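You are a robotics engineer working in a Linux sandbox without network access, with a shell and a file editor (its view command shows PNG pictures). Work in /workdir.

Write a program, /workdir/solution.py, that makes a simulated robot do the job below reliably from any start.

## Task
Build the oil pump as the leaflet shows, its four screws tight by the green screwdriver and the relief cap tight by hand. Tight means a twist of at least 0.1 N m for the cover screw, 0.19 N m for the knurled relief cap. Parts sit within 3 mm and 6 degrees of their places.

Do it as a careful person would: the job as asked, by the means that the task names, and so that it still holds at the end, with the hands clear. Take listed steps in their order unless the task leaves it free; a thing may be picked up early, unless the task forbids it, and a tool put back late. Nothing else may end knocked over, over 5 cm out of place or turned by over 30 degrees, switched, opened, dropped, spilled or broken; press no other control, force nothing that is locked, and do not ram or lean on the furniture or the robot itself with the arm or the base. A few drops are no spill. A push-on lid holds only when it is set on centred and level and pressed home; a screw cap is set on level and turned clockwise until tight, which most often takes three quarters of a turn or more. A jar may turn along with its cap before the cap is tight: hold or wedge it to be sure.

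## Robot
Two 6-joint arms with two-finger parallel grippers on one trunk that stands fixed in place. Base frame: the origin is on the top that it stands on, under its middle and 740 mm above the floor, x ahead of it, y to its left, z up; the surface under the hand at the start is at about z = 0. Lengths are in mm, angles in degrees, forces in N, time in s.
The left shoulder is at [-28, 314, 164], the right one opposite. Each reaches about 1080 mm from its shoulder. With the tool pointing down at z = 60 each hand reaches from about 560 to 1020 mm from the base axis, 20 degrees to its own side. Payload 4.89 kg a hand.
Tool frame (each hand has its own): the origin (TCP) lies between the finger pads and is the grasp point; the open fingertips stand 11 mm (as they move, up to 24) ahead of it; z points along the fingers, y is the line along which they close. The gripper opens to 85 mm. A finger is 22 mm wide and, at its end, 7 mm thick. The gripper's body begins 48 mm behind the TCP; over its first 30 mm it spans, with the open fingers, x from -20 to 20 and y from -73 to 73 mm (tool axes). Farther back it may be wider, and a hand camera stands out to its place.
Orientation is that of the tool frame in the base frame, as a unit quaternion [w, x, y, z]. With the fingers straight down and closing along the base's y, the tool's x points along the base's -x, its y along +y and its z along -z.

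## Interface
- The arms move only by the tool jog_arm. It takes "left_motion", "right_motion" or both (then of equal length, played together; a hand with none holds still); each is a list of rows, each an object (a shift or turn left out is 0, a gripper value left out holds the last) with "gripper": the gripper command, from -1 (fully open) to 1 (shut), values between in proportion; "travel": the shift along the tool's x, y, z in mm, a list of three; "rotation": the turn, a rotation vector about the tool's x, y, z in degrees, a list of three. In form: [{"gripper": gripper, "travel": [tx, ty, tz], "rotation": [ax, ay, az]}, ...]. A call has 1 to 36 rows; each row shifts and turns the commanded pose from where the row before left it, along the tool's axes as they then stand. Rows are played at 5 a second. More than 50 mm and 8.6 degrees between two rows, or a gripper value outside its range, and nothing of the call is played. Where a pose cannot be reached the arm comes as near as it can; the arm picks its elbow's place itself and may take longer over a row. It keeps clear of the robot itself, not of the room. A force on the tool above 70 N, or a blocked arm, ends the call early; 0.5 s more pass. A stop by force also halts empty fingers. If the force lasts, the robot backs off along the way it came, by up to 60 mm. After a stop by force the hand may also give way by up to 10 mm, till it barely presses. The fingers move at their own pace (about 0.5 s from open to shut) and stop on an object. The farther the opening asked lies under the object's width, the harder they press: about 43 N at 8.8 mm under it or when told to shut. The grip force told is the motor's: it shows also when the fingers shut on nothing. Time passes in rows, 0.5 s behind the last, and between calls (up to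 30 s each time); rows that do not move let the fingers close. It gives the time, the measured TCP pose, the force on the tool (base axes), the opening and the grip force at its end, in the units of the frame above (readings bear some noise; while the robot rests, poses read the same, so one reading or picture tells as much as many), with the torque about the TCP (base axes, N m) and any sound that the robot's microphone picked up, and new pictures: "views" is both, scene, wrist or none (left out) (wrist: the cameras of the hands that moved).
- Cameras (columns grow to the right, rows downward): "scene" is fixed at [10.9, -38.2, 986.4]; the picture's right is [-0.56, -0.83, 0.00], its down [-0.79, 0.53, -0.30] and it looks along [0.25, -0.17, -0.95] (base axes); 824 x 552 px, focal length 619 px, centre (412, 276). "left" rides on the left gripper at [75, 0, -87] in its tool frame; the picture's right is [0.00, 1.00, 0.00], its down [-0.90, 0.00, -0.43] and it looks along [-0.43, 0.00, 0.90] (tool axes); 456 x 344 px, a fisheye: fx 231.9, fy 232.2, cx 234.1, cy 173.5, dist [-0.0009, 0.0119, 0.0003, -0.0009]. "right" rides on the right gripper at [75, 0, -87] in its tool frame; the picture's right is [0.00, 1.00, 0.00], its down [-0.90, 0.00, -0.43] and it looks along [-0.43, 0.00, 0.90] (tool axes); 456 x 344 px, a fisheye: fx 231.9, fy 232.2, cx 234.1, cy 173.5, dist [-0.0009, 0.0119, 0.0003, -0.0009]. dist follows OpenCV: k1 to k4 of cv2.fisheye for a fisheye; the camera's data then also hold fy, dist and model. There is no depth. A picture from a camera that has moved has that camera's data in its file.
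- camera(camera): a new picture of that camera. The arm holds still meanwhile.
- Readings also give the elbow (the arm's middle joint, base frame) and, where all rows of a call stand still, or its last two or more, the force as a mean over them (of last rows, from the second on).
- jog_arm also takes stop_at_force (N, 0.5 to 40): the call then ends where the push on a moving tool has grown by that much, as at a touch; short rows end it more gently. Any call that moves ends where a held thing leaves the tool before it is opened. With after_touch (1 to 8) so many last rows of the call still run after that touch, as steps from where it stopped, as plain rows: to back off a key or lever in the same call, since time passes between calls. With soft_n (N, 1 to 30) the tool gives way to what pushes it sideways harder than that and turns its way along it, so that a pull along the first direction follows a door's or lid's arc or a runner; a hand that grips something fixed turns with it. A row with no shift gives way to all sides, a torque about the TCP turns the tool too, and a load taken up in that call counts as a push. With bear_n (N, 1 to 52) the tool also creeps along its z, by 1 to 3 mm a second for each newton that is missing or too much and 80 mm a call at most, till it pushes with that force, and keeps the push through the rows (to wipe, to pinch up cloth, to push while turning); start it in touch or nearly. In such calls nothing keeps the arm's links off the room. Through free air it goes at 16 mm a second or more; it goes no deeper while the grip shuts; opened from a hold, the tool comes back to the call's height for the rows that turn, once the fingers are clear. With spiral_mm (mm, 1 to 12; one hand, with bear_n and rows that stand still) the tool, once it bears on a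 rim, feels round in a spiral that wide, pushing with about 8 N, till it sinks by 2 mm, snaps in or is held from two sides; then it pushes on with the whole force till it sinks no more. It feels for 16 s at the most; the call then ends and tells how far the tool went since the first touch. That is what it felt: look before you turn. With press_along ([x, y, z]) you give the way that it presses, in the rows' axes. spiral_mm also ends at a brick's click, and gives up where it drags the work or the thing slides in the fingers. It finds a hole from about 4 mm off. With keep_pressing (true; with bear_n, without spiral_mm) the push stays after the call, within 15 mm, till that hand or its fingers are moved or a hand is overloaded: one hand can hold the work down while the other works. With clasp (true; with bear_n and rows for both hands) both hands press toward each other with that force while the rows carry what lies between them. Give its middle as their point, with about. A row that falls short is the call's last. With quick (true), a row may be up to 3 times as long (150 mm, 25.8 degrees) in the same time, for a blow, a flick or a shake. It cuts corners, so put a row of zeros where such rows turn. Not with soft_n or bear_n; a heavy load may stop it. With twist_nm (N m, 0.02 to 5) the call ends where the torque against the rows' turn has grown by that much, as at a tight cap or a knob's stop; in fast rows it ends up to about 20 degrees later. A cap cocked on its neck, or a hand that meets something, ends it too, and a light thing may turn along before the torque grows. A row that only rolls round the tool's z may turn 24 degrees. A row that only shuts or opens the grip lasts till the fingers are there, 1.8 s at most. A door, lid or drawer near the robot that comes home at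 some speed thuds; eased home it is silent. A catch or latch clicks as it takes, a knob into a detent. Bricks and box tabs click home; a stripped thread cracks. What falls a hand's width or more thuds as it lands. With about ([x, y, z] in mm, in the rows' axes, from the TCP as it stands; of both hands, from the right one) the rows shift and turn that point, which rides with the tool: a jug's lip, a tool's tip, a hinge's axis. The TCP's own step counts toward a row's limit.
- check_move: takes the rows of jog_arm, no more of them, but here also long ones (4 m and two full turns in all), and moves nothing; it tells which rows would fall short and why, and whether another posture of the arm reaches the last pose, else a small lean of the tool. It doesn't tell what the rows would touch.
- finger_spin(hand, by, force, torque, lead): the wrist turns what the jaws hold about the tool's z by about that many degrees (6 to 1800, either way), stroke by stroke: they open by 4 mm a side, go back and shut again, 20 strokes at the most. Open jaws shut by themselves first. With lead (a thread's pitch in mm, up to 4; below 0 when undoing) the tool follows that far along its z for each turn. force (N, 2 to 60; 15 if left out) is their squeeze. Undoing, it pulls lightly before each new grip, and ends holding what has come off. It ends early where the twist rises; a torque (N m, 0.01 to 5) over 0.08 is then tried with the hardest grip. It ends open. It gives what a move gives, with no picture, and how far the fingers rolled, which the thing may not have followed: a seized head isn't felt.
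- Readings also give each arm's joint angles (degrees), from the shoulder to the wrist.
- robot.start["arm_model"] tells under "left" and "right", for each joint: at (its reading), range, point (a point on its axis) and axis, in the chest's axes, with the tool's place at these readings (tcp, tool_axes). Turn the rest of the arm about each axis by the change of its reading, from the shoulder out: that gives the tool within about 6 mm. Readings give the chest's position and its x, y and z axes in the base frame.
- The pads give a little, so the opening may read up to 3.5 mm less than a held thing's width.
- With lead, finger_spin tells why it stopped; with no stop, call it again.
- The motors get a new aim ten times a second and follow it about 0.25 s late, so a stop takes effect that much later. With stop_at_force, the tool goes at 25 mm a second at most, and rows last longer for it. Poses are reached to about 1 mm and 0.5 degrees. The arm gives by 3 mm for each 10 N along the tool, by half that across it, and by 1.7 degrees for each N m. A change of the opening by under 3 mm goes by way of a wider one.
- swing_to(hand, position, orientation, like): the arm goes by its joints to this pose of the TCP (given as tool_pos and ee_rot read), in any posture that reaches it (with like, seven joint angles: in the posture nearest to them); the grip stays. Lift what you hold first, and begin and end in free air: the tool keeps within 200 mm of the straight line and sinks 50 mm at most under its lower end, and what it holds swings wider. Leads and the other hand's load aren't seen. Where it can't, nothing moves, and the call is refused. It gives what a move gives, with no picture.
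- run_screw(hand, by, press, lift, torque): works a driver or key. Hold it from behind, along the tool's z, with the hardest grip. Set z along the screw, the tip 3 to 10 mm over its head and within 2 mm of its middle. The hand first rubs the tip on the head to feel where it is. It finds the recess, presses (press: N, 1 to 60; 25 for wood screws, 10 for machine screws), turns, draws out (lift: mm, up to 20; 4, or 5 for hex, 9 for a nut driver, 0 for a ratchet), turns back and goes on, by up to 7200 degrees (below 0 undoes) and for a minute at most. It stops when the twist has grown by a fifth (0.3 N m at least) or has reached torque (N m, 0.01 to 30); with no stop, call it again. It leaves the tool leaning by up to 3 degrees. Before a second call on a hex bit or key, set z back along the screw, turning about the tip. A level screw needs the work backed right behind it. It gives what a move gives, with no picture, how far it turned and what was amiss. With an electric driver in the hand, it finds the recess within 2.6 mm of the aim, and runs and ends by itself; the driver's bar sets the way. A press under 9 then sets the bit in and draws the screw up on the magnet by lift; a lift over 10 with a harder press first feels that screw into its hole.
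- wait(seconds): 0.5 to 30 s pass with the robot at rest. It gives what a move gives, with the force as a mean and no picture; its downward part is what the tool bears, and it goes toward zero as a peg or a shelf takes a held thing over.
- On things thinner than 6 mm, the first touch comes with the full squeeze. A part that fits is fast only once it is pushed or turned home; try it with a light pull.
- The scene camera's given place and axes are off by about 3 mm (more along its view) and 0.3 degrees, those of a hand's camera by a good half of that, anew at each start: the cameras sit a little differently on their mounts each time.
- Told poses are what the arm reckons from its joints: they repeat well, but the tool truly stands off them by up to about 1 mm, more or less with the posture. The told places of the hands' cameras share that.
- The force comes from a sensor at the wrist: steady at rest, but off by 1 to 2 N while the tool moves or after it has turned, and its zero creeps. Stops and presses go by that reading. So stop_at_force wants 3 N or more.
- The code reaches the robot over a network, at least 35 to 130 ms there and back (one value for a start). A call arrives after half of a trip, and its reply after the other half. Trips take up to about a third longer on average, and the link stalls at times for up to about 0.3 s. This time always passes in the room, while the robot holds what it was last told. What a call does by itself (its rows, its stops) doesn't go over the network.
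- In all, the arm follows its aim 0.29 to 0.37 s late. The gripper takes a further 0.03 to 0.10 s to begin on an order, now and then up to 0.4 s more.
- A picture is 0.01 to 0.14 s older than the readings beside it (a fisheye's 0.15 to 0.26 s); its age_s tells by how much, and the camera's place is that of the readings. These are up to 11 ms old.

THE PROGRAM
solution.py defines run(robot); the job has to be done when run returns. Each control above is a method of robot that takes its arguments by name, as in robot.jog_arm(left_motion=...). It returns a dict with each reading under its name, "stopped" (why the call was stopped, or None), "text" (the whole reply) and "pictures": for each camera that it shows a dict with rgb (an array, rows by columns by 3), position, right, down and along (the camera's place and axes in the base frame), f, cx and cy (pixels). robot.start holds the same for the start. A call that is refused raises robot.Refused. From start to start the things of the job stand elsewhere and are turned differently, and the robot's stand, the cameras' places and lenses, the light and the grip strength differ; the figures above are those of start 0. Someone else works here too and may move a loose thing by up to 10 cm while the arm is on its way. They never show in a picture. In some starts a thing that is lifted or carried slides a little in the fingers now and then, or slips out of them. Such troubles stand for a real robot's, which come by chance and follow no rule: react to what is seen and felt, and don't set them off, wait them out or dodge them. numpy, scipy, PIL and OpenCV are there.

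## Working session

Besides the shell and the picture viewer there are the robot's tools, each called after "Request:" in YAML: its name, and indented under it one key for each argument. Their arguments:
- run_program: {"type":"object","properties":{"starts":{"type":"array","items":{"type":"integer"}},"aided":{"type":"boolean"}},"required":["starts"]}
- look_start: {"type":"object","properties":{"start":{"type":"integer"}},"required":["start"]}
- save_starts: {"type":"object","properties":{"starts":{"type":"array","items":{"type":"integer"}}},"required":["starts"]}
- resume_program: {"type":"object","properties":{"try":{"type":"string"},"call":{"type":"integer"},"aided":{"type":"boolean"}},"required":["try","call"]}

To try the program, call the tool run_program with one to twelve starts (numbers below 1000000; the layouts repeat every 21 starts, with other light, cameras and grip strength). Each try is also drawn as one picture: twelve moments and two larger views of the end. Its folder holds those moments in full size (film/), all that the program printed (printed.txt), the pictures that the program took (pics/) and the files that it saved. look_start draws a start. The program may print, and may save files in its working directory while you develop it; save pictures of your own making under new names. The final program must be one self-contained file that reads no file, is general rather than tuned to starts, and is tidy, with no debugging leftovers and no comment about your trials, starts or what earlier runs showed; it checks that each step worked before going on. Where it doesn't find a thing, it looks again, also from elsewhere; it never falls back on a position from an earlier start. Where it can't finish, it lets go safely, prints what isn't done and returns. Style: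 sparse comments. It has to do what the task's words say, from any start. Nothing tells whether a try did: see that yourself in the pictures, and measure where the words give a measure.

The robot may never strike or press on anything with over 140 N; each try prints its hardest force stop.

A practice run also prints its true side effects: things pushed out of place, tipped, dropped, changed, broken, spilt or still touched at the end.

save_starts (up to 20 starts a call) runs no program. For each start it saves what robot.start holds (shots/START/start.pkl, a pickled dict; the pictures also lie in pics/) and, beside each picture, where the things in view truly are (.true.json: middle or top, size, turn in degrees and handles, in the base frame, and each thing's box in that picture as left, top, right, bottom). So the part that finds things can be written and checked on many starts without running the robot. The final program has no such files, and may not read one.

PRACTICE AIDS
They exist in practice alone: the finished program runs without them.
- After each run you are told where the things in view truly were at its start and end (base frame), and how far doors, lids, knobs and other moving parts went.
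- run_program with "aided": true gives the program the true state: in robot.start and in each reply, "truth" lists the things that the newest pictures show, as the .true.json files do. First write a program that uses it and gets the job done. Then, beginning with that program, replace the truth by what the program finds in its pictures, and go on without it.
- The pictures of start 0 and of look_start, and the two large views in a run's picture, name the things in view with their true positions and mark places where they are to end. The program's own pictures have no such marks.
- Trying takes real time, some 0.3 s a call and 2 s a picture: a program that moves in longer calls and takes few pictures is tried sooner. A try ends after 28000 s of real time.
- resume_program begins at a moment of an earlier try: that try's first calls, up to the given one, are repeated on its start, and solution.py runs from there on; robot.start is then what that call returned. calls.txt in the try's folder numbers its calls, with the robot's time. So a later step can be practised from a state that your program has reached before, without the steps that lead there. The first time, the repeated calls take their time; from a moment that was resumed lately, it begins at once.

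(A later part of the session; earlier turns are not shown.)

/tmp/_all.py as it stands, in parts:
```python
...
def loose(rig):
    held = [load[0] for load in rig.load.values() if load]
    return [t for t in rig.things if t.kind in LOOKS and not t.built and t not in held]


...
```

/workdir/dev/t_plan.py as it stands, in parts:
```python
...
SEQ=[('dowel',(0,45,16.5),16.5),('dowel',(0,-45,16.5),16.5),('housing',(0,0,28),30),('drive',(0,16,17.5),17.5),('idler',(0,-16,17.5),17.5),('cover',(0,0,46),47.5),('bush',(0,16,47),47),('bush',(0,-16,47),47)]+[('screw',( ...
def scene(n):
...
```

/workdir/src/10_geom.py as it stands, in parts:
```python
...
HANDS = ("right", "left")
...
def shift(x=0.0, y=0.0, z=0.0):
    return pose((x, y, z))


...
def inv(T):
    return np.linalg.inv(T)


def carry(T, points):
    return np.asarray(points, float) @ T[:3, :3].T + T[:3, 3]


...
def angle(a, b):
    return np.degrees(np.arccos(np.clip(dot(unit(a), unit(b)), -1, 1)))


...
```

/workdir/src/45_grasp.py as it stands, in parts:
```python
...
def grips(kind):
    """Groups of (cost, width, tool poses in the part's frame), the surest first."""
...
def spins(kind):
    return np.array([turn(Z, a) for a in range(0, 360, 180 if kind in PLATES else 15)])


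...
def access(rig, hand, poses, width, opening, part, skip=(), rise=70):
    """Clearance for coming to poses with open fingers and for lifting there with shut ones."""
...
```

```bash
cd /workdir && cat src/53_find.py
```

```text
# ---------------------------------------------------------------- finding parts by their outlines

# Mean and spread of the tints of each surface, taken against those of the mat.
PAINTS = {
    "bright": ((0.55, 0.14, -0.16), (0.45, 0.06, 0.06)), "mirror": ((-0.4, 0.12, -0.06), (0.5, 0.07, 0.08)),
    "black": ((-1.5, 0.12, -0.12), (0.5, 0.1, 0.11)), "sheen": ((-0.7, 0.22, -0.12), (0.4, 0.06, 0.07)),
    "brass": ((0.2, 0.21, 0.08), (0.45, 0.07, 0.1)), "gold": ((-0.2, 0.53, 0.87), (0.6, 0.15, 0.28)),
    "gleam": ((0.6, 0.24, 0.3), (0.4, 0.13, 0.28)), "blue": ((-0.3, -0.38, -0.65), (0.7, 0.16, 0.2)),
    "green": ((0.1, -0.28, 0.38), (0.35, 0.11, 0.12)),
}
STEEL, DARK, BRONZE = ("bright", "mirror"), ("black", "sheen"), ("gold", "gleam")
LOOKS = {
    "dowel": [STEEL], "housing": [("blue",)], "drive": [STEEL] * 3, "idler": [STEEL, DARK, STEEL],
    "cover": [("bright",)], "bush": [BRONZE] * 2, "screw": [("brass",)] * 2, "piston": [STEEL],
    "spring": [("gold",)], "cap": [BRONZE], "driver": [STEEL, ("green",), DARK, ("green",)],
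}
COUNTS = dict.fromkeys(LOOKS, 1) | {"dowel": 2, "bush": 2, "screw": 4}
MAT, LINE, PLATE, RACK, BLOCK = range(1, 6)
FACES = {("base", 0): BLOCK, ("base", 1): PLATE, ("gear rack", 0): RACK, ("pin rack", 0): RACK}
MARKS = {"base": [slab(7.5, 43, 7, 7, -41, corner=0)],
         "gear rack": [rod(4, 16, 17, 44, 120), rod(4, 16, 17, -64, 240)],
         "pin rack": [rod(4, 12, 13, 39, -299), rod(4, 12, 13, -59, -161)]}
LEAN = turn(Y, 26.8)
SOCKETS = [("dowel", (-40, -173 - 38 * i, 4)) for i in range(2)] + [("screw", (20, -173 - 38 * i, 4)) for i in range(4)]


def density(tint, mean, spread):
    spread = np.float32(spread)
    return np.exp(-0.5 * np.square((tint - np.float32(mean)) / spread) @ np.ones(3, np.float32)) / spread.prod(-1)


def fixed(rig):
    return [t for t in rig.things if t.built or t.kind not in LOOKS]


def loose(rig):
    held = [load[0] for load in rig.load.values() if load]
    return [t for t in rig.things if t.kind in LOOKS and not t.built and t not in held]


def ground_labels(rig, view):
    """Which fixed surface each pixel would show with no part in the way; 0 where that is not known."""
    x, y, _ = np.moveaxis(carry(inv(rig.station), view.floor()), -1, 0)
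    labels = np.select([(np.abs(x + 10) > 290) | (np.abs(y + 15) > 362), np.abs(y - 300) > 8.5, np.abs(y - 300) < 3.5],
                       [0, MAT, LINE]).astype(np.uint8)
    solids = [(solid[2] + solid[5], FACES.get((thing.kind, i), 0), thing.T, solid) for thing in fixed(rig)
              for i, solid in enumerate([*thing.solids, *HOLES.get(thing.kind, ()), *MARKS.get(thing.kind, ())])]
    for _, label, T, solid in sorted(solids, key=lambda s: s[0] + s[2][2, 3] - 0.1 * bool(s[1])):
        rims = ends(solid, 1 + max(solid[3:5]) / 6, 2.5)
        view.paint(labels, carry(T, np.linspace(*rims, int(solid[5] / 25) + 2).reshape(-1, 3)), 0)
        if label:
            view.paint(labels, carry(T, ends(solid, 6, -2.0)[1]), label)
    return labels * view.free


def local_mean(tint, where, spread):
    """The tint of a surface as it varies across the picture, leaving out whatever lies on it."""
    small, where = tint[1::3, 1::3], where[1::3, 1::3]
    mean = np.broadcast_to(np.median(small[where], 0), small.shape)
    for blur, slack in ((13, 1.7), (4.5, 1.3)):
        weight = np.float32(where & (norm((small - mean) / spread) < slack))[..., None]
        sums = cv2.GaussianBlur(np.dstack([(small - mean) * weight, weight]), (0, 0), blur)
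        mean = mean + sums[..., :3] / (sums[..., 3:] + 0.01)
    return cv2.resize(mean, tint.shape[1::-1])


def read_backdrop(rig, view):
    """Per pixel: the tints against the mat, how well the fixed surface explains them, and if that is known."""
    labels, tint = ground_labels(rig, view), tints(view.rgb)
    if np.count_nonzero(labels == MAT) < 400:
        return np.zeros((*view.shape, 5), np.float32)
    mat = local_mean(tint, labels == MAT, (0.7, 0.07, 0.12))
    noise = np.sqrt(1 + np.square(30 * np.exp(-tint[..., :1])) * np.float32([0, 1, 1]))
    change, known = tint - mat, labels == MAT
    for label, spread in ((LINE, (1, 3, 6)), (PLATE, (1.5, 4, 1.3)), (RACK, (1, 1, 1)), (BLOCK, (1, 1, 1))):
        where = labels == label
        if where[1::3, 1::3].sum() > 15:
            own = local_mean(tint, where, np.multiply(spread, (0.35, 0.07, 0.12)))
            change[where], noise[where] = (tint - own)[where], noise[where] * spread
            known |= where
    fit = density(change, 0, noise * (0.1, 0.027, 0.03))
    fit += 0.4 * density(change, (-0.45, 0.01, 0), noise * (0.4, 0.04, 0.05))
    return np.dstack([tint - mat, np.log(fit + 1e-3) * view.free, known]).astype(np.float32)


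def shadow(image, view, outlines, origin, cell, values=itertools.repeat(1)):
    """Draws solids as the view casts them on the level of origin; image rows go along x."""
    for points, value in zip(outlines, values):
        spots = (view.cast(points, origin[2]) - origin)[:, 1::-1] / cell
        cv2.fillConvexPoly(image, cv2.convexHull(np.int32(spots * 16)), value, shift=4)


@functools.cache
def rims_of(kind, grow=0.0):
    return [ends(solid, max(solid[3:5]) / 2.5, grow).reshape(-1, 3) for solid in SHAPES[kind]]


def evidence(rig, view, plane, others, looks=(None,)):
    """Over a lattice: where the view tells anything, then per look how much it speaks for a new part (-1 to 1)."""
    if view.backdrop is None:
        view.backdrop = read_backdrop(rig, view)
    values = view.sample(view.backdrop, view.project(plane))
    tint, ground = values[..., :3], np.exp(values[..., 3])
    taken = np.zeros(ground.shape, np.uint8)
    for other in others:
        outlines = [carry(other.T, r) for r in rims_of(other.kind, 1.0)]
        shadow(taken, view, outlines, plane[0, 0], plane[1, 0, 0] - plane[0, 0, 0])
    known = np.float32((ground > 60) | ((values[..., 4] > 0.99) & (taken == 0)))
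    if looks[0] is None:
        odds = [25 / ground]
    else:
        fits = {name: density(tint, *paint) for name, paint in PAINTS.items()}
        rival = ground / 3 + 0.06 * sum(fits.values()) + 1
        odds = [(np.max([fits[name] for name in look], 0) + 1) / rival for look in looks]
    return np.array([known] + [np.clip(np.log(o) / 2.3, -1, 1) * known for o in odds], np.float32)


def sharpness(view, points):
    """Pixels per square millimetre of a level plane at points."""
    to = view.eye - points
    return (view.focal[0] / norm(to)) ** 2 * np.clip(unit(to)[..., 2], 0, 1)


def best_views(views, point, count=6):
    """The sharpest views of point, from different sides as far as possible."""
    ring = point + 12 * np.vstack([np.eye(3), -np.eye(3)])
    worth = np.array([sharpness(v, point) * v.sample(v.free.view(np.uint8), v.project(ring)).mean() ** 2 for v in views])
    sides, chosen = np.array([v.eye - point for v in views]), []
    while len(chosen) < count and worth.max() > 0.12:
        chosen.append(views[worth.argmax()])
        worth = worth * np.minimum(angle(sides, sides[worth.argmax()]) / 25, 1)
    return chosen


def match(rig, views, kind, centre, reach, turns, levels, others):
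    """The part's best pose near centre; turns are its attitudes and levels the heights of its lowest point."""
    part = Thing(kind, pose())
    middle, cell = part.middle, max(part.radius / (26 if reach < 10 else 16), 0.9)
    looks = list(dict.fromkeys(LOOKS[kind]))
    holes = [ends(hole, 6)[1] for hole in HOLES.get(kind, ()) if hole[3] > 8]
    rims = [r - middle for r in rims_of(kind, -0.5 * cell) + holes]
    marks = np.array([looks.index(look) + 1 for look in LOOKS[kind]] + [0] * len(holes))
    rests = -((np.vstack(rims_of(kind)) - middle) @ turns[:, 2, :3].T).min(0)
    steps = np.arange(-int(reach / cell), int(reach / cell) + 1) * cell
    spots = np.stack(np.meshgrid(centre[0] + steps, centre[1] + steps, levels, indexing="ij"), -1).reshape(-1, 3)
    half = reach + 1.35 * part.radius + 14
    plane = lattice(centre[:2] - half, centre[:2] + half, cell, centre[2])
    maps = []
    for view in views:
        layers = evidence(rig, view, plane, others, looks)
        layers[1:] -= 0.08 * (1 - layers[0])
        maps.append(layers * np.float32(np.minimum(sharpness(view, plane), 1.5) * cell ** 2))

    def total(k, places, area=False):
        result, anchor = 0, places.mean(0)
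        outlines = [anchor + carry(turns[k], r) for r in rims]
        for view, layers in zip(views, maps):
            seen = view.cast(anchor, centre[2])
            size = int(np.abs(view.cast(np.vstack(outlines), centre[2]) - seen).max() / cell) + 1
            order = np.argsort([r[0, 2] * dot(turns[k][:3, 2], view.eye - anchor) for r in rims])
            stencil = np.zeros((2 * size + 1,) * 2, np.uint8)
            shadow(stencil, view, [outlines[i] for i in order], seen - size * cell * (X + Y), cell, marks[order].tolist())
            sums = sum(cv2.filter2D(layers[0 if area else i], -1, np.float32(stencil == i), borderType=cv2.BORDER_CONSTANT)
                       for i in range(1, len(layers)))
            result = result + view.sample(sums, (view.cast(places, centre[2]) - plane[0, 0])[:, 1::-1] / cell)
        return result

    scores = np.array([total(k, spots + rest * Z) for k, rest in enumerate(rests)])
    k, i = np.unravel_index(scores.argmax(), scores.shape)
    place = spots[i] + rests[k] * Z
    part.T = pose(place) @ turns[k] @ pose(-middle)
    part.score = float(scores[k, i])
    part.quality = part.score / (total(k, place[None], True)[0] + 30)
    return part


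def attitudes(kind):
    """Groups of attitudes in which a part may rest; the first is the usual one."""
    if kind in PLATES:
        return [np.array([turn(Z, yaw) for yaw in range(0, 180, 10)])]
    if kind == "driver":
        return [np.array([turn(Z, yaw) @ turn(Y, 86.5) for yaw in range(0, 360, 8)])]
    tilts = {"drive": (41, 69.5, 90, 108), "idler": (41, 70, 90, 120.5), "bush": (72, 90), "screw": (86,)}
    yaws = range(0, 360 if kind in tilts else 180, 20)
    groups = [[pose()]] + [[turn(Z, yaw) @ turn(Y, tilt) for yaw in yaws] for tilt in tilts.get(kind, (90,))]
    return [np.array(group) for group in groups + [[DOWN]] * (kind in ("bush", "screw"))]


def lowest(thing):
    return carry(thing.T, np.vstack(rims_of(thing.kind)))[:, 2].min()


def upright(part):
    return angle(part.axis, Z) < 3


def support_levels(rig, point, reach):
    """Heights on which a part near point may rest."""
    solids = [(t.T, s) for t in rig.things if t.built or t.kind in MARKS for s in t.solids if min(s[3:5]) > 8]
    return sorted({0} | {round(T[2, 3] + s[2] + s[5]) for T, s in solids
                         if (np.abs(carry(inv(T), point) - s[:3])[:2] < s[3:5] + reach).all()})


def polish(rig, views, part, others):
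    """Betters a rough match by a finer search and then by the part's edges."""
    level, R = lowest(part), pose(R=part.T[:3, :3])
    turns, levels, spreads = [R], [level], [3, 3, 0.01, 0.01, 0.01, 0.01]
    if part.kind in (*PLATES, "driver"):
        turns, spreads[5] = [turn(Z, yaw) @ R for yaw in range(-6, 7, 2)], 3
    elif not upright(part):
        turns, spreads[5] = [turn(Z, yaw) @ R for yaw in range(-12, 13, 3)], 2
        if min(t.distance(carry(part.T, part.skin(4))).min() for t in others + fixed(rig)) < 2:
            turns = [T @ turn(Y, lean) for T in turns for lean in (-12, -6, 0, 6, 12)]
            levels, spreads = np.unique(np.clip(level + np.arange(-4, 5, 2.0), 0, None)), [2, 2, 1, 2, 2, 2]
    part = match(rig, views, part.kind, part.middle, 6, np.array(turns), levels, others)
    fit_edges(part, views, spreads, others + fixed(rig))
    return part


def identify(rig, views, seed, area, others):
    """The part that best explains a blob of that area at seed, or None."""
    def worth(part):
        return part.score * max(part.quality, 0) ** 0.3 * (1 if upright(part) else 0.93)

    patch = lattice(seed[:2] - 6, seed[:2] + 6.1, 1.5, seed[2])
    found = []
    for kind, looks in LOOKS.items():
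        hints = [np.maximum(evidence(rig, v, patch, others, looks)[1:].max(0), 0).mean() for v in views]
        model = Thing(kind, pose())
        if np.mean(hints) > 0.08 and area > 0.2 * model.volume ** (2 / 3):
            levels = support_levels(rig, seed, model.radius / 2)
            for turns in attitudes(kind):
                part = match(rig, views, kind, seed, 0.8 * model.radius + 5, turns, levels, others)
                if part.distance(seed) < 12 and part.quality > 0.15:
                    found.append(part)
    found = sorted(found, key=worth, reverse=True)[:4]
    return max((polish(rig, views, p, others) for p in found if worth(p) > 0.75 * worth(found[0])), key=worth, default=None)


def seeds(rig, views, low, high, others):
    """Points at which most views show something not yet explained, and the area of it; the largest first."""
    maps, planes = [], [lattice(low, high, 2.0, z) for z in (9, 20, 32, 43)]
    for plane in planes:
        sums = np.zeros((2, *plane.shape[:2]), np.float32)
        for view in views:
            sharp = np.minimum(sharpness(view, plane), 1)
            rows, columns = (np.flatnonzero((sharp > 0.25).any(axis)) for axis in (1, 0))
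            if len(rows) > 1 and len(columns) > 1:
                window = np.s_[rows[0]:rows[-1] + 1, columns[0]:columns[-1] + 1]
                sums[:, window[0], window[1]] += evidence(rig, view, plane[window], others) * sharp[window]
        maps.append(cv2.GaussianBlur(sums[1] / (sums[0] + 0.25), (0, 0), 0.8))
    best = np.max(maps, 0)
    blobs = ndimage.label(best > 0.3)[0]
    areas = 4 * np.bincount(blobs.ravel())
    bulk = cv2.GaussianBlur(np.maximum(best, 0), (0, 0), 3) * (best > 0.4)
    peaks = np.argwhere((bulk == ndimage.maximum_filter(bulk, 7)) & (bulk > 0))
    level = np.argmax([cv2.GaussianBlur(m, (0, 0), 2) for m in maps], 0)
    return [(planes[level[i, j]][i, j], areas[blobs[i, j]]) for i, j in sorted(peaks, key=lambda p: -bulk[tuple(p)])]


def place_leaflet(rig, views):
    """The leaflet's pose, from where the mat is hidden."""
    plane = lattice((130, -370), (300, 330), 2.0)
    seen = np.max([evidence(rig, v, carry(rig.station, plane), ())[1] * -np.float32(sharpness(v, carry(rig.station, plane)) > 0.15)
                   for v in views], 0)
    stencil = np.pad(np.full((12, 210), -1, np.float32), ((12, 0), (15, 15)), constant_values=1)
    score = cv2.matchTemplate(np.maximum(seen, 0) - np.float32(0.5), stencil, cv2.TM_CCORR)
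    i, j = np.unravel_index(score.argmax(), score.shape)
    return rig.station @ pose(plane[i + 12, j + 120]) @ LEAN


def discover(rig, views, low, high):
    """Adds the parts that the views show between two corners and that are not yet known."""
    for kind, place in SOCKETS:
        part = Thing(kind, rig.station @ pose(place))
        near = best_views(views, part.middle)
        inside = (low < part.middle[:2]).all() and (part.middle[:2] < high).all()
        if inside and len(near) > 1 and all(t.distance(part.middle) > 3 for t in loose(rig)):
            part = match(rig, near, kind, part.middle, 1, pose()[None], [part.T[2, 3]], loose(rig))
            if part.quality > -0.2:
                rig.things.append(polish(rig, near, part, loose(rig)))
    for _ in range(2):
        count = len(rig.things)
        for seed, area in seeds(rig, views, low, high, loose(rig)):
            near, others = best_views(views, seed), [t for t in loose(rig) if t.distance(seed) < 170]
            patch = lattice(seed[:2] - 2, seed[:2] + 2.1, 1.0, seed[2])
            known, odds = sum((evidence(rig, v, patch, others).mean((1, 2)) for v in near), np.zeros(2))
            part = identify(rig, near, seed, area, others) if known > 1.3 and odds > 0.35 * known else None
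            if part and part.quality > 0.22:
                rig.things.append(part)
        if len(rig.things) == count:
            break
```

```bash
cd /workdir && cat dev/exp.py dev/off.py dev/t_plan.py dev/vt.py dev/data.py exps/e3.py exps/collect.py mk.sh last.sh
```

```text
import pickle,time,sys
sys.path.insert(0,'/workdir/dev')
NAMES={'dowel pin':'dowel','gear housing':'housing','long-shafted drive gear':'drive','black idler gear':'idler','pump cover':'cover','bronze bush':'bush','relief piston':'piston','relief spring':'spring','cover screw':'screw','knurled relief cap':'cap','green cross screwdriver':'driver'}
def truth_things(tr):
    out=[]
    for t in tr:
        if t['name'] not in NAMES: continue
        th=Thing(NAMES[t['name']],pose())
        if th.kind=='driver': R=turn(Z,t['yaw'])@turn(Y,-90)
        elif th.kind in('housing','cover'): R=turn(Z,t['yaw']+90)
        else: R=turn(Z,t['yaw'])@turn(Y,t['tilt'])
        th.T=pose(t['centre'])@R@shift(z=-th.length/2); th.raw=t; out.append(th)
    return out
def setup(robot,st=None):
    r=Rig(robot); th=truth_things(robot.start.get('truth',[]))
    if st is None:
        d=max((t for t in th if t.kind=='dowel'),key=lambda t:t.T[1,3]); st=d.T[:2,3]+[40,173]
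    r.station=shift(*st)
    r.things+=th+[Thing(k,r.station) for k in('base','gear rack','pin rack','neighbour')]
    r.pics=[]
    return r
def pic(r,h,tag=''):
    o=r.robot.camera(camera=h);p=o['pictures'][h];p['tool']=r.tool(h) if h!='scene' else None;p['gap']=r.gap(h) if h!='scene' else 0;p['truth']=o.get('truth');p['tag']=tag;p['hand']=h
    p['q']={k:r.q(k) for k in HANDS};p['tools']={k:r.tool(k) for k in HANDS};p['gaps']={k:r.gap(k) for k in HANDS}
    r.pics.append(p);pickle.dump(r.pics,open('pics.pkl','wb'));return p
def say(r,h,tag=''):
    o=r.now;print(tag,'|',o['time'],o[h+'_tool_pos'],'F',o[h+'_wrist_force'],'M',o[h+'_ft_torque'],'gap',o[h+'_finger_gap'],o[h+'_gripper_force'],'|',o['stopped'],[l for l in o['text'].split('\n') if not l.startswith(('left','right','chest','time','stops so')) and l!=o['stopped']])
def tell(p,kind):
    print('   truth',[(t['centre'],t['yaw'],t['tilt']) for t in p['truth'] if NAMES.get(t['name'])==kind])
def plan(r,h,th,goal,pitches=(0,),spare=16,lift=0,skip=(),want=None):
    w=GRIPS[th.kind][0];best=None
    for pitch in pitches:
        G=grip_pose(th.kind,pitch)
        P=[th.T@s@G for s in spins(th.kind)];Q=[goal@s@G for s in spins(th.kind)]
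        a=spare_room(r,h,P,[(0,0,gripper_balls(w+spare),()),(0,0,gripper_balls(w),[th]),(60,0,gripper_balls(w+spare),()),(0,60,gripper_balls(w),[th])])
        b=spare_room(r,h,Q,[(0,lift,gripper_balls(w+8),[th,*skip]),(0,60,gripper_balls(w+8),[th])])
        if a.max()>1 and b.max()>0:
            ca=np.minimum(a,6)*10-np.nan_to_num(np.abs(joints(h,P)[:,5]-r.q(h)[5]))/10;i=ca.argmax()
            cb=np.minimum(b,6)*10-np.nan_to_num(np.abs(joints(h,Q)[:,5]-joints(h,P[i])[0,5]))/10
            if want is not None: cb=cb-np.array([abs(wrap(heading(q[:3,1])-want,180)) for q in Q])
            j=cb.argmax()
            print('plan',th.kind,pitch,a[i].round(1),b[j].round(1),round(heading(P[i][:3,0])),round(heading(Q[j][:3,0])))
            return P[i],Q[j],G,spins(th.kind)[i]
    raise Setback('no plan %s %s %s'%(th.kind,a.max(),b.max()))
def take(r,h,th,goal,spare=16,squeeze=None,**k):
    P,Q,G,s=plan(r,h,th,goal,spare=spare,**k);w=GRIPS[th.kind][0]
    r.set_opening(h,w+spare)
    r.go(h,P@shift(z=-60),[P],[th]); pic(r,h,'pre')
    r.line(h,P,15); say(r,h,'at')
    r.set_opening(h,0 if squeeze is None else w-squeeze); say(r,h,'shut'); held=inv(r.tool(h))@th.T@s; held[1,3]=0
    r.line(h,shift(z=60)@P,15); say(r,h,'up'); r.load[h]=(th,held); tell(pic(r,h,'held'),th.kind)
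    Q=Q.copy();Q[:3,3]+=goal[:3,3]-(Q@held)[:3,3]
    return Q,held
def where(r,h,held,tag,look=None):
    say(r,h,tag);print('     part at',(r.tool(h)@held)[:3,3].round(1))
    if look: tell(pic(r,h,tag),look)
def drop(r,h,th,goal):
    r.line(h,r.tool(h),2)
    r.set_opening(h,GRIPS[th.kind][0]+8); r.load[h]=None; th.T=goal
    r.line(h,shift(z=60)@r.tool(h),15); tell(pic(r,h,'done'),th.kind)
def seat(r,h,th,Q,held,start,depth,force=20,spiral=4):
    r.go(h,shift(z=start+35)@Q,[Q],r.things); r.line(h,shift(z=start+4)@Q,15); where(r,h,held,'above',th.kind)
    r.line(h,shift(z=-4)@Q,2,stop_at_force=6); where(r,h,held,'down',th.kind)
    dn=(-Z@r.tool(h)[:3,:3]).tolist()
    if r.tool(h)[2,3]-Q[2,3]>depth and spiral:
        r.play(h,[r.aim[h]]*3,bear_n=12,spiral_mm=spiral,press_along=dn); where(r,h,held,'spiral',th.kind)
    if force: r.play(h,[r.aim[h]]*10,bear_n=force,press_along=dn); where(r,h,held,'bear',th.kind)

def anytake(r,th,goal,hands=HANDS,pitches=(0,12,-12,24,-24,36,-36),**k):
    for p in pitches:
        for h in hands:
            try: plan(r,h,th,goal,pitches=(p,),**{a:b for a,b in k.items() if a!='squeeze'})
            except Setback: continue
            print('--',th.kind,h,p); return (h,)+take(r,h,th,goal,pitches=(p,),**k)
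    raise Setback('none')

_follow=Rig.follow
def _f(self,h,path):
    try: _follow(self,h,path)
    except Setback as e:
        print('FOLLOW',h,e,self.now['time'],[l for l in self.now['text'].split('\n') if 'row' in l],self.q(h),np.round(path[-1]),self.q(OTHER[h]));raise
Rig.follow=_f
import glob,json,pickle,sys
def load(*files,pattern='/workdir/src/[1-9]*.py'):
    g={}
    src=''.join(open(f).read() for f in sorted(glob.glob(pattern)))+''.join(open(f).read() for f in files)
    open('/tmp/_all.py','w').write(src)
    exec(compile(src,'/tmp/_all.py','exec'),g); return g
class Fake:
    def __init__(s,n):
        s.start=pickle.load(open(f'/workdir/shots/{n}/start.pkl','rb'))
        seen=[]
        for f in glob.glob(f'/workdir/shots/{n}/**/*.true.json',recursive=True):
            t=json.load(open(f))
            for x in (t if isinstance(t,list) else t.get('things',t)):
                if not any(y['name']==x['name'] and y['centre']==x['centre'] for y in seen): seen.append(x)
        s.start['truth']=seen
import sys;sys.path.insert(0,'/workdir/dev')
from vt import *
A={**{n:(300,-187) for n in (0,1,3,6,7,9,10,11,13,15,19)},**{n:(300,-487) for n in(2,4,5,17)},8:(300,-587),**ST}
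SEQ=[('dowel',(0,45,16.5),16.5),('dowel',(0,-45,16.5),16.5),('housing',(0,0,28),30),('drive',(0,16,17.5),17.5),('idler',(0,-16,17.5),17.5),('cover',(0,0,46),47.5),('bush',(0,16,47),47),('bush',(0,-16,47),47)]+[('screw',(*xy,27.3),28) for xy in SCREW_SEATS]+[('piston',(0,-92,22),46),('spring',(0,-92,44),44),('cap',(0,-92,44.5),44.5)]
def scene(n):
    f=Fake(n);r=Rig(f);r.station=shift(*A[n])
    r.things+=[Thing(k,r.station) for k in('base','gear rack','pin rack','neighbour')]
    L=LEAF.get(n,(321,-20));r.things+=[Thing('leaflet',r.station@shift(L[0]-96.5,L[1])@LEAN),Thing('leaflet',r.station@shift(227.5,525)@LEAN)]
    if n in SETS: r.things+=[Thing(k,shift(*(A[n]-cal[n][0][:2,3]))@T) for k,T in pickle.load(open(f'/workdir/v/found{n}.pkl','rb'))]
    else:
        r.things+=truth_things(f.start['truth'])
        if not any(t.kind=='driver' for t in r.things): r.things.append(Thing('driver',r.station@shift(140,-340,3)@turn(Z,90)@turn(Y,86.5)))
    return r
if __name__=='__main__':
  for n in map(int,sys.argv[1:]):
    r=scene(n);out=[];t0=time.time()
    for kind,xyz,rel in SEQ:
        c=[t for t in loose(r) if t.kind==kind]
        if not c: continue
        ms=[(plan_move(r,t,[r.station@shift(*xyz[:2],rel)]),t) for t in c]
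        m,t=min(ms,key=lambda m:m[0].cost if m[0] else 999)
        if m is None or m.cost>2.6 : out.append('%s%s %s'%(kind,'' if upright(t) else '(%d)'%angle(t.axis,Z),'NONE' if m is None else '%s c%.1f w%d/%d p%d'%(m.hand[0],m.cost,m.width,m.opening,angle(m.place[1][:3,2],-Z))))
        t.T=r.station@shift(*xyz);t.built=True
    print(n,round(time.time()-t0),out,flush=True)
import sys,time;sys.path.insert(0,'/workdir/dev')
from data import *
g=load('/workdir/dev/exp.py');globals().update(g);np.set_printoptions(precision=1,suppress=True,linewidth=200)
cv2.setNumThreads(1)
cal=pickle.load(open('/workdir/v/cal.pkl','rb'))
ERR=[0]
LEAF={12:(324,-25),0:(324,25),4:(324,-25),14:(324,-25),16:(331,-9),18:(293,-27),19:(321,-66)}
def world(n,sel=lambda l:True):
    d=data(n);r=Rig(Still(d['log'][0]['now']));r.station,r.mount=cal[n]
    r.things+=[Thing(k,r.station) for k in('base','gear rack','pin rack','neighbour')]
    r.things.append(Thing('leaflet',r.station@shift(LEAF[n][0]-96.5,LEAF[n][1])@turn(Y,26.8)))
    r.things.append(Thing('leaflet',r.station@shift(227.5,525)@turn(Y,26.8)))
    V=views_of(g,d,sel,r.mount)
    ERR[0]=(r.station[:3,3]-[*ST[n],0])*[1,1,0]
    return r,V
def truths(V):
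    seen={}
    for v in V:
        for t in v.truth:
            for k in [k for k in seen if k[0]==t['name'] and (norm(np.array(k[1])-t['centre'])<6 or t['name'] not in('dowel pin','cover screw','bronze bush'))]: del seen[k]
            seen[t['name'],tuple(t['centre'])]=t
    return truth_things(seen.values())
def compare(found,th,verbose=True):
    found=list(found);bad=0
    for t in sorted(th,key=lambda t:t.kind):
        c=[f for f in found if f.kind==t.kind and norm(f.middle-t.middle)<25]
        if not c: print('   MISSED',t.kind,t.middle,t.raw['tilt']);bad+=1;continue
        f=min(c,key=lambda f:norm(f.middle-t.middle));found.remove(f)
        e=f.middle-t.middle-ERR[0];ang=abs(wrap(heading(f.T[:3,0])-heading(t.T[:3,0]),180)) if t.kind in PLATES else abs(angle(f.axis,Z)-angle(t.axis,Z))
        if verbose or norm(e)>2 or ang>3 or f.quality<.5: print('   %-8s'%t.kind,e,'ang %.1f tilt %d/%d  q %.2f s %d'%(ang,angle(f.axis,Z),angle(t.axis,Z),f.quality,f.score))
    for f in found: print('   EXTRA',f.kind,f.middle,'tilt %d q %.2f s %d'%(angle(f.axis,Z),f.quality,f.score))
import pickle,sys,numpy as np
sys.path.insert(0,'/workdir/dev')
from sheet import *
from off import *
SETS={12:'020_start12',0:'021_start0',4:'021_start4',14:'021_start14',16:'021_start16',18:'021_start18',19:'021_start19'}
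def data(n): return pickle.load(open(f'/workdir/runs/{SETS[n]}/data.pkl','rb'))
class Still:
    def __init__(s,now): s.start=now
def views_of(g,d,sel=lambda l:True,mount=None):
    out=[]
    for l in d['log']:
        if not sel(l): continue
        r=g['Rig'](Still(l['now']))
        if mount: r.mount=mount
        v=g['View'](r,l['pic'],l['hand']); v.raw=l["pic"]["rgb"]; v.tag=l['tag']; v.truth=l['truth']; v.now=l['now']; out.append(v)
    return out
ST={12:(300,-387),0:(300,-187),4:(300,-487),14:(250,-587),16:(250,-487),18:(250,-437),19:(300,-187)}
def overlay(g,v,things,centre=None,half=60,s=4,others=()):
    c=v.project(np.array(centre if centre is not None else things[0].middle));x0,y0=np.round(c).astype(int)-half
    M=np.array([[s,0,(-x0+.5)*s-.5],[0,s,(-y0+.5)*s-.5]],float)
    im=cv2.warpAffine(bright(v.raw),M,(2*half*s,2*half*s),flags=cv2.INTER_CUBIC)
    for t in things:
        p,_=g['edges'](t,v.eye,others)
        for u in v.project(p)@M[:,:2].T+M[:,2]:
            cv2.circle(im,(int(round(u[0])),int(round(u[1]))),0 if s<3 else 1,(255,0,255),-1)
    return im
from off import Fake
def built(r):
    S=r.station
    for k,xyz in [('dowel',(0,45,16.5)),('dowel',(0,-45,16.5)),('housing',(0,0,28)),('drive',(0,16,17.5)),('idler',(0,-16,17.5)),('cover',(0,0,46)),('bush',(0,16,47)),('bush',(0,-16,47))]+[('screw',(x,y,27)) for x in(20,-20) for y in(43,-43)]:
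        r.things.append(Thing(k,S@shift(*xyz)))
def side(s,roll,flip,depth,width,lean=0):
    return shift(z=s)@turn(Z,roll)@turn(Y,90-lean)@DOWN@turn(Z,180*flip)@shift(z=depth-fingertip(width))
def run(robot):
    f=Fake(13); r0=setup(f)
    r=Rig(robot); r.station=S=r0.station; r.pics=[]; h='right'
    r.things=[t for t in r0.things if t.kind in('trunk','base','gear rack','pin rack','neighbour','piston','spring','cap','driver')]; built(r)
    dr=[t for t in r.things if t.kind=='driver'][0]
    print(dr.T.round(2))
    dr.T=dr.T@shift(z=160)@turn(Y,3.5)@shift(z=-160)
    print(dr.T.round(2))
    roll=0 if dr.T[2,0]>0 else 180
    G1=side(160,roll,0,11,32); print((dr.T@G1).round(2))
    opts=[side(160,roll,fl,11,32) for fl in (0,1)]
    sp=spare_room(r,h,[dr.T@g for g in opts],[(0,0,gripper_balls(50),()),(60,0,gripper_balls(50),())]);print(sp)
    G1=opts[sp.argmax()]
    P=dr.T@G1
    r.set_opening(h,50); r.go(h,P@shift(z=-60),[P],[dr]); pic(r,h,'pre')
    r.line(h,P,15); say(r,h,'at'); r.set_opening(h,0); say(r,h,'shut')
    r.load[h]=(dr,inv(r.tool(h))@dr.T); r.line(h,shift(z=60)@P,15); say(r,h,'up'); tell(pic(r,h,'held'),'driver')
    t0=time.time()
    D=np.array([shift(x,y,z)@turn(Z,a)@turn(Y,b)@turn(Z,c)@shift(z=-130) for x in(330,430) for y in(-150,-50,50) for z in (300,380) for a in range(0,360,30) for b in(0,30,60,90) for c in range(0,360,45)])
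    ck=lambda w,back:[(0,0,gripper_balls(w),[dr]),(back,0,gripper_balls(w),[dr])]
    s1=spare_room(r,'right',D@G1,ck(55,75)); D=D[s1>15]; print(len(D))
    G2s=[side(85,roll+a,fl,10,6) for a in(90,-90) for fl in(0,1)]
    G3s=[shift(z=166+fingertip(32))@turn(Z,roll+a)@DOWN for a in (0,180)]
    s2=np.array([spare_room(r,'left',D@g,ck(40,75)) for g in G2s]);k=s2.max(0)>15;D=D[k];s2=s2[:,k]
    s3=np.array([spare_room(r,'right',D@g,ck(55,90)) for g in G3s]);print(len(D),(s3.max(0)>15).sum(),time.time()-t0)
    r.load[h]=None;res=[]
    for i in np.flatnonzero(s3.max(0)>15):
        for j in np.flatnonzero(s2[:,i]>15):
            ql=joints('left',D[i]@G2s[j])[0];k=s3[:,i].argmax()
            qr=joints('right',np.array([D[i]@G1,D[i]@G3s[k]]))
            c=r.clearance('right',qr,gripper_balls(55),[dr],ql).min()
            if c>5: res.append((np.abs(qr[0]-qr[1]).sum()+np.abs(qr[0]-r.q(h)).sum()*.5+np.abs(qr[:,4]-90).max()+abs(ql[4]-90)-3*min(c,25),i,j,k,c))
    res.sort();print(len(res),res[:3],time.time()-t0)
    _,i,j,k,c=res[0];D=D[i];G2=G2s[j];G3=G3s[k];print(D.round(2),joints('left',D@G2).round(),joints('right',np.array([D@G1,D@G3])).round())
    r.load[h]=(dr,inv(G1))
    def only(h,T):
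        p=r.route(h,joints(h,T)[0]);r.follow(h,p)
    r.go(h,D@G1); r.set_opening('left',40); only('left',D@G2@shift(z=-75)); tell(pic(r,'left','pre'),'driver')
    r.line('left',D@G2,10); say(r,'left','at'); pic(r,'left','at'); say(r,h,'r')
    r.set_opening('left',0); say(r,'left','shut'); say(r,h,'r')
    r.set_opening(h,55); r.load[h]=None; r.load['left']=(dr,inv(G2)); r.line(h,D@G1@shift(z=-75),15); tell(pic(r,h,'off'),'driver'); pic(r,'left','vice')
    only(h,D@G3@shift(z=-90)); pic(r,h,'rear')
    r.line(h,D@G3,10); say(r,h,'at'); r.set_opening(h,0); say(r,h,'shut'); say(r,'left','l')
    r.set_opening('left',40); r.load['left']=None; r.load[h]=(dr,inv(G3)); r.line('left',D@G2@shift(z=-75),15); tell(pic(r,h,'rear held'),'driver'); pic(r,'left','off')
    r.park('left')
    Q=S@shift(20,43,67.5+8)@turn(Z,0)@G3
    r.go(h,shift(z=40)@Q,[Q]); r.line(h,Q,10); say(r,h,'over'); tell(pic(r,h,'over'),'driver'); tell(r.pics[-1],'screw')
    pickle.dump((G1,G2,G3,D,dr.T),open('/workdir/v/drv.pkl','wb'))
def run(robot):
    r=Rig(robot); log=[]
    t0=time.time()
    V=[View(r,robot.start['pictures'][k],k if k!='scene' else None) for k in('right','left','scene')]
    r.station,m=guess_station(V); print(r.station[:2,3],m)
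    r.things+=[Thing(k,r.station) for k in('base','gear rack','pin rack','neighbour')]
    tag=['']
    def snap_(rig,hand):
        rig.read(robot.wait(seconds=0.5)); o=robot.camera(camera=hand); p=o['pictures'][hand]
        log.append(dict(pic=p,hand=hand,now={k:v for k,v in rig.now.items() if k not in('pictures','truth')},truth=o['truth'],tag=tag[0]))
        return View(rig,p,hand)
    globals()['snap']=snap_; run.__globals__['snap']=snap_
    try:
        for h in HANDS:
            tag[0]='base '+h; look_round(r,carry(r.station,[0,0,28]),200,4,hands=[h])
        print('base',len(log),time.time()-t0,r.now['time'])
        tag[0]='survey'; survey_views(r); print('survey',len(log),time.time()-t0,r.now['time'])
        seen={}
        for l in log:
            for t in l['truth']:
                for k in [k for k in seen if k[0]==t['name'] and (norm(np.array(k[1])-t['centre'])<6 or t['name'] not in('dowel pin','cover screw','bronze bush'))]: del seen[k]
                seen[t['name'],tuple(t['centre'])]=t
        th=truth_things(seen.values()); r.things+=th; r.ceiling=0
        for i,t in enumerate(sorted(th,key=lambda t:t.T[1,3])):
            tag[0]='near %d %s'%(i,t.kind); look_round(r,t.middle,165,2)
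        print('near',len(log),time.time()-t0,r.now['time'])
    finally:
        pickle.dump(dict(log=log,station=r.station),open('data.pkl','wb'))
#!/bin/bash
# experiment build: library + dev helpers + given body
cd /workdir; cat src/[1-7]*.py dev/exp.py $1 > solution.py; python3 -c "import ast;ast.parse(open('solution.py').read())"
#!/bin/bash
cd /workdir; d=$(ls -d runs/*|tail -1); echo $d; cut -c1-${2:-420} $d/printed.txt | tail -${3:-150}
[ -f $d/pics.pkl ] && python3 - <<F
import sys;sys.path.insert(0,'dev')
from sheet import *
P=pickle.load(open('$d/pics.pkl','rb'))
sheet([bright(p['rgb'][40:300,78:378]) for p in P],${1:-6},'a',1,[str(i)+p.get('tag','') for i,p in enumerate(P)])
F
```

View /workdir/start0/pics/000_scene.png

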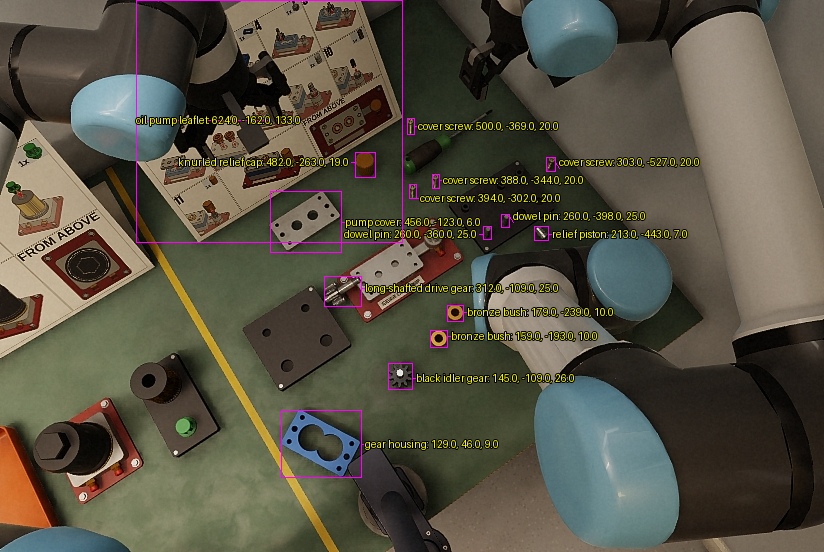

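```bash
cd /workdir && export OMP_NUM_THREADS=1 && (python3 dev/t_plan.py 0 1 2 3 4 5 6 7 8 9 > /tmp/p1.txt 2>&1 & python3 dev/t_plan.py 10 11 12 13 14 15 16 17 18 19 > /tmp/p2.txt 2>&1; wait); cat /tmp/p1.txt /tmp/p2.txt
```

```text
0 24 ['drive(76) NONE', 'screw r c5.4 w11/27 p35', 'piston(90) NONE']
1 24 ['housing r c9.2 w12/28 p0', 'screw r c5.4 w11/27 p35', 'screw r c5.5 w11/27 p36']
2 18 ['bush r c5.9 w25/41 p35', 'screw r c5.3 w11/27 p35', 'piston r c3.3 w14/30 p23']
3 21 ['screw r c5.3 w11/27 p36', 'piston r c3.5 w14/30 p24']
4 16 ['idler r c2.7 w12/28 p23', 'bush r c5.8 w25/41 p35', 'screw r c5.2 w11/27 p35']
5 15 ['idler(89) NONE', 'bush r c6.0 w25/41 p35', 'screw r c5.3 w11/27 p35', 'screw r c5.4 w11/27 p36']
6 23 ['screw r c2.9 w11/20 p0', 'screw r c5.2 w11/27 p35']
7 18 ['screw r c5.3 w11/27 p36']
8 9 ['bush r c5.7 w25/41 p35']
9 20 ['screw r c2.9 w11/20 p0']
10 27 ['housing r c4.5 w58/67 p0', 'screw r c5.3 w11/27 p36', 'screw r c5.6 w11/27 p35']
11 24 ['screw r c5.3 w11/27 p35', 'screw r c5.3 w11/27 p36']
12 16 ['idler(120) NONE', 'screw r c5.2 w11/27 p35', 'piston NONE']
13 26 ['screw r c5.3 w11/27 p36', 'screw r c5.4 w11/27 p36']
14 13 ['housing r c3.0 w58/74 p11', 'drive(107) NONE', 'cover r c2.8 w58/67 p0', 'screw r c5.2 w11/27 p35']
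15 24 ['cover r c3.4 w58/74 p0', 'screw r c5.4 w11/27 p35', 'screw r c5.3 w11/27 p36']
16 28 ['housing r c4.2 w58/74 p24', 'drive(68) NONE', 'cover r c4.5 w58/74 p12', 'bush r c5.9 w25/41 p35', 'bush r c6.0 w25/41 p35', 'screw r c5.1 w11/27 p35', 'screw r c5.2 w11/27 p35', 'screw r c5.3 w11/27 p35']
17 15 ['idler(41) r c4.5 w12/21 p23', 'bush r c5.9 w25/41 p35', 'bush l c6.2 w25/41 p35']
18 31 ['housing l c3.5 w58/74 p24', 'cover l c6.4 w58/67 p12', 'bush r c5.9 w25/41 p35', 'bush r c6.0 w25/41 p35', 'screw r c5.3 w11/27 p35', 'screw r c5.3 w11/27 p35', 'screw r c5.4 w11/27 p35', 'screw r c5.3 w11/27 p35', 'piston(90) NONE']
19 19 ['idler(120) NONE', 'screw r c5.3 w11/27 p36', 'screw r c5.4 w11/27 p36', 'piston l c3.9 w14/30 p24']
```

```bash
cd /workdir && export OMP_NUM_THREADS=1 && cat > /tmp/t1.py <<'E'
import sys;sys.path.insert(0,'/workdir/dev')
from t_plan import *
for n in (13,2):
    r=scene(n)
    for kind,xyz,rel in SEQ:
        c=[t for t in loose(r) if t.kind==kind]
        if not c: continue
        if kind in('screw','bush'):
            for t in c:
                cost,w,grp=grips(kind)[0]
                print(n,kind,carry(inv(r.station),t.middle),'tilt',angle(t.axis,Z).round(1),[(h,access(r,h,t.T@spins(kind)@grp[0],w,w+16,t,(),78).max().round(1),access(r,h,r.station@shift(*xyz[:2],rel)@spins(kind)@grp[0],w,w+7,t).max().round(1)) for h in HANDS])
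        t=c[0]
        t.T=r.station@shift(*xyz);t.built=True
E
python3 /tmp/t1.py
```

```text
13 bush [ 68. -82.  10.] tilt 0.0 [('right', np.float64(13.5), np.float64(2.5)), ('left', np.float64(13.5), np.float64(2.5))]
13 bush [124. 198.  10.] tilt 0.0 [('right', np.float64(13.5), np.float64(2.5)), ('left', np.float64(13.5), np.float64(2.5))]
13 bush [124. 198.  10.] tilt 0.0 [('right', np.float64(13.5), np.float64(2.5)), ('left', np.float64(13.5), np.float64(2.5))]
13 screw [  74. -139.   20.] tilt 0.0 [('right', np.float64(26.3), np.float64(2.0)), ('left', np.float64(30.9), np.float64(2.0))]
13 screw [  92. -237.   20.] tilt 0.0 [('right', np.float64(16.7), np.float64(2.0)), ('left', np.float64(-99.0), np.float64(2.0))]
13 screw [  45. -356.   20.] tilt 0.0 [('right', np.float64(-31.2), np.float64(2.0)), ('left', np.float64(-99.0), np.float64(2.0))]
13 screw [  83. -311.   20.] tilt 0.0 [('right', np.float64(-21.2), np.float64(2.0)), ('left', np.float64(-99.0), np.float64(2.0))]
13 screw [  92. -237.   20.] tilt 0.0 [('right', np.float64(16.7), np.float64(2.0)), ('left', np.float64(-99.0), np.float64(2.0))]
13 screw [  45. -356.   20.] tilt 0.0 [('right', np.float64(-31.2), np.float64(2.0)), ('left', np.float64(-99.0), np.float64(2.0))]
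13 screw [  83. -311.   20.] tilt 0.0 [('right', np.float64(-21.2), np.float64(2.0)), ('left', np.float64(-99.0), np.float64(2.0))]
13 screw [  45. -356.   20.] tilt 0.0 [('right', np.float64(-31.2), np.float64(2.0)), ('left', np.float64(-99.0), np.float64(2.0))]
13 screw [  83. -311.   20.] tilt 0.0 [('right', np.float64(-21.2), np.float64(2.0)), ('left', np.float64(-99.0), np.float64(2.0))]
13 screw [  83. -311.   20.] tilt 0.0 [('right', np.float64(-21.2), np.float64(2.0)), ('left', np.float64(-99.0), np.float64(2.0))]
2 bush [ 56. 317.  10.] tilt 0.0 [('right', np.float64(13.5), np.float64(2.5)), ('left', np.float64(13.5), np.float64(-99.0))]
2 bush [-102.  161.   10.] tilt 0.0 [('right', np.float64(-99.0), np.float64(2.5)), ('left', np.float64(12.2), np.float64(-99.0))]
2 bush [-102.  161.   10.] tilt 0.0 [('right', np.float64(-99.0), np.float64(2.5)), ('left', np.float64(12.2), np.float64(-99.0))]
2 screw [-175.  -52.   20.] tilt 0.0 [('right', np.float64(-99.0), np.float64(2.0)), ('left', np.float64(-99.0), np.float64(-99.0))]
2 screw [  20. -211.   24.] tilt 0.0 [('right', np.float64(14.2), np.float64(2.0)), ('left', np.float64(-99.0), np.float64(-99.0))]
2 screw [  20. -249.   24.] tilt 0.0 [('right', np.float64(14.2), np.float64(2.0)), ('left', np.float64(-99.0), np.float64(-99.0))]
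2 screw [-108. -279.   20.] tilt 0.0 [('right', np.float64(32.0), np.float64(2.0)), ('left', np.float64(-99.0), np.float64(-99.0))]
2 screw [  20. -211.   24.] tilt 0.0 [('right', np.float64(14.2), np.float64(2.0)), ('left', np.float64(-99.0), np.float64(-99.0))]
2 screw [  20. -249.   24.] tilt 0.0 [('right', np.float64(14.2), np.float64(2.0)), ('left', np.float64(-99.0), np.float64(-99.0))]
2 screw [-108. -279.   20.] tilt 0.0 [('right', np.float64(32.0), np.float64(2.0)), ('left', np.float64(-99.0), np.float64(-99.0))]
2 screw [  20. -249.   24.] tilt 0.0 [('right', np.float64(14.2), np.float64(-99.0)), ('left', np.float64(-99.0), np.float64(-2.5))]
2 screw [-108. -279.   20.] tilt 0.0 [('right', np.float64(32.0), np.float64(-99.0)), ('left', np.float64(-99.0), np.float64(-2.5))]
2 screw [-108. -279.   20.] tilt 0.0 [('right', np.float64(32.0), np.float64(2.0)), ('left', np.float64(-99.0), np.float64(-99.0))]
```

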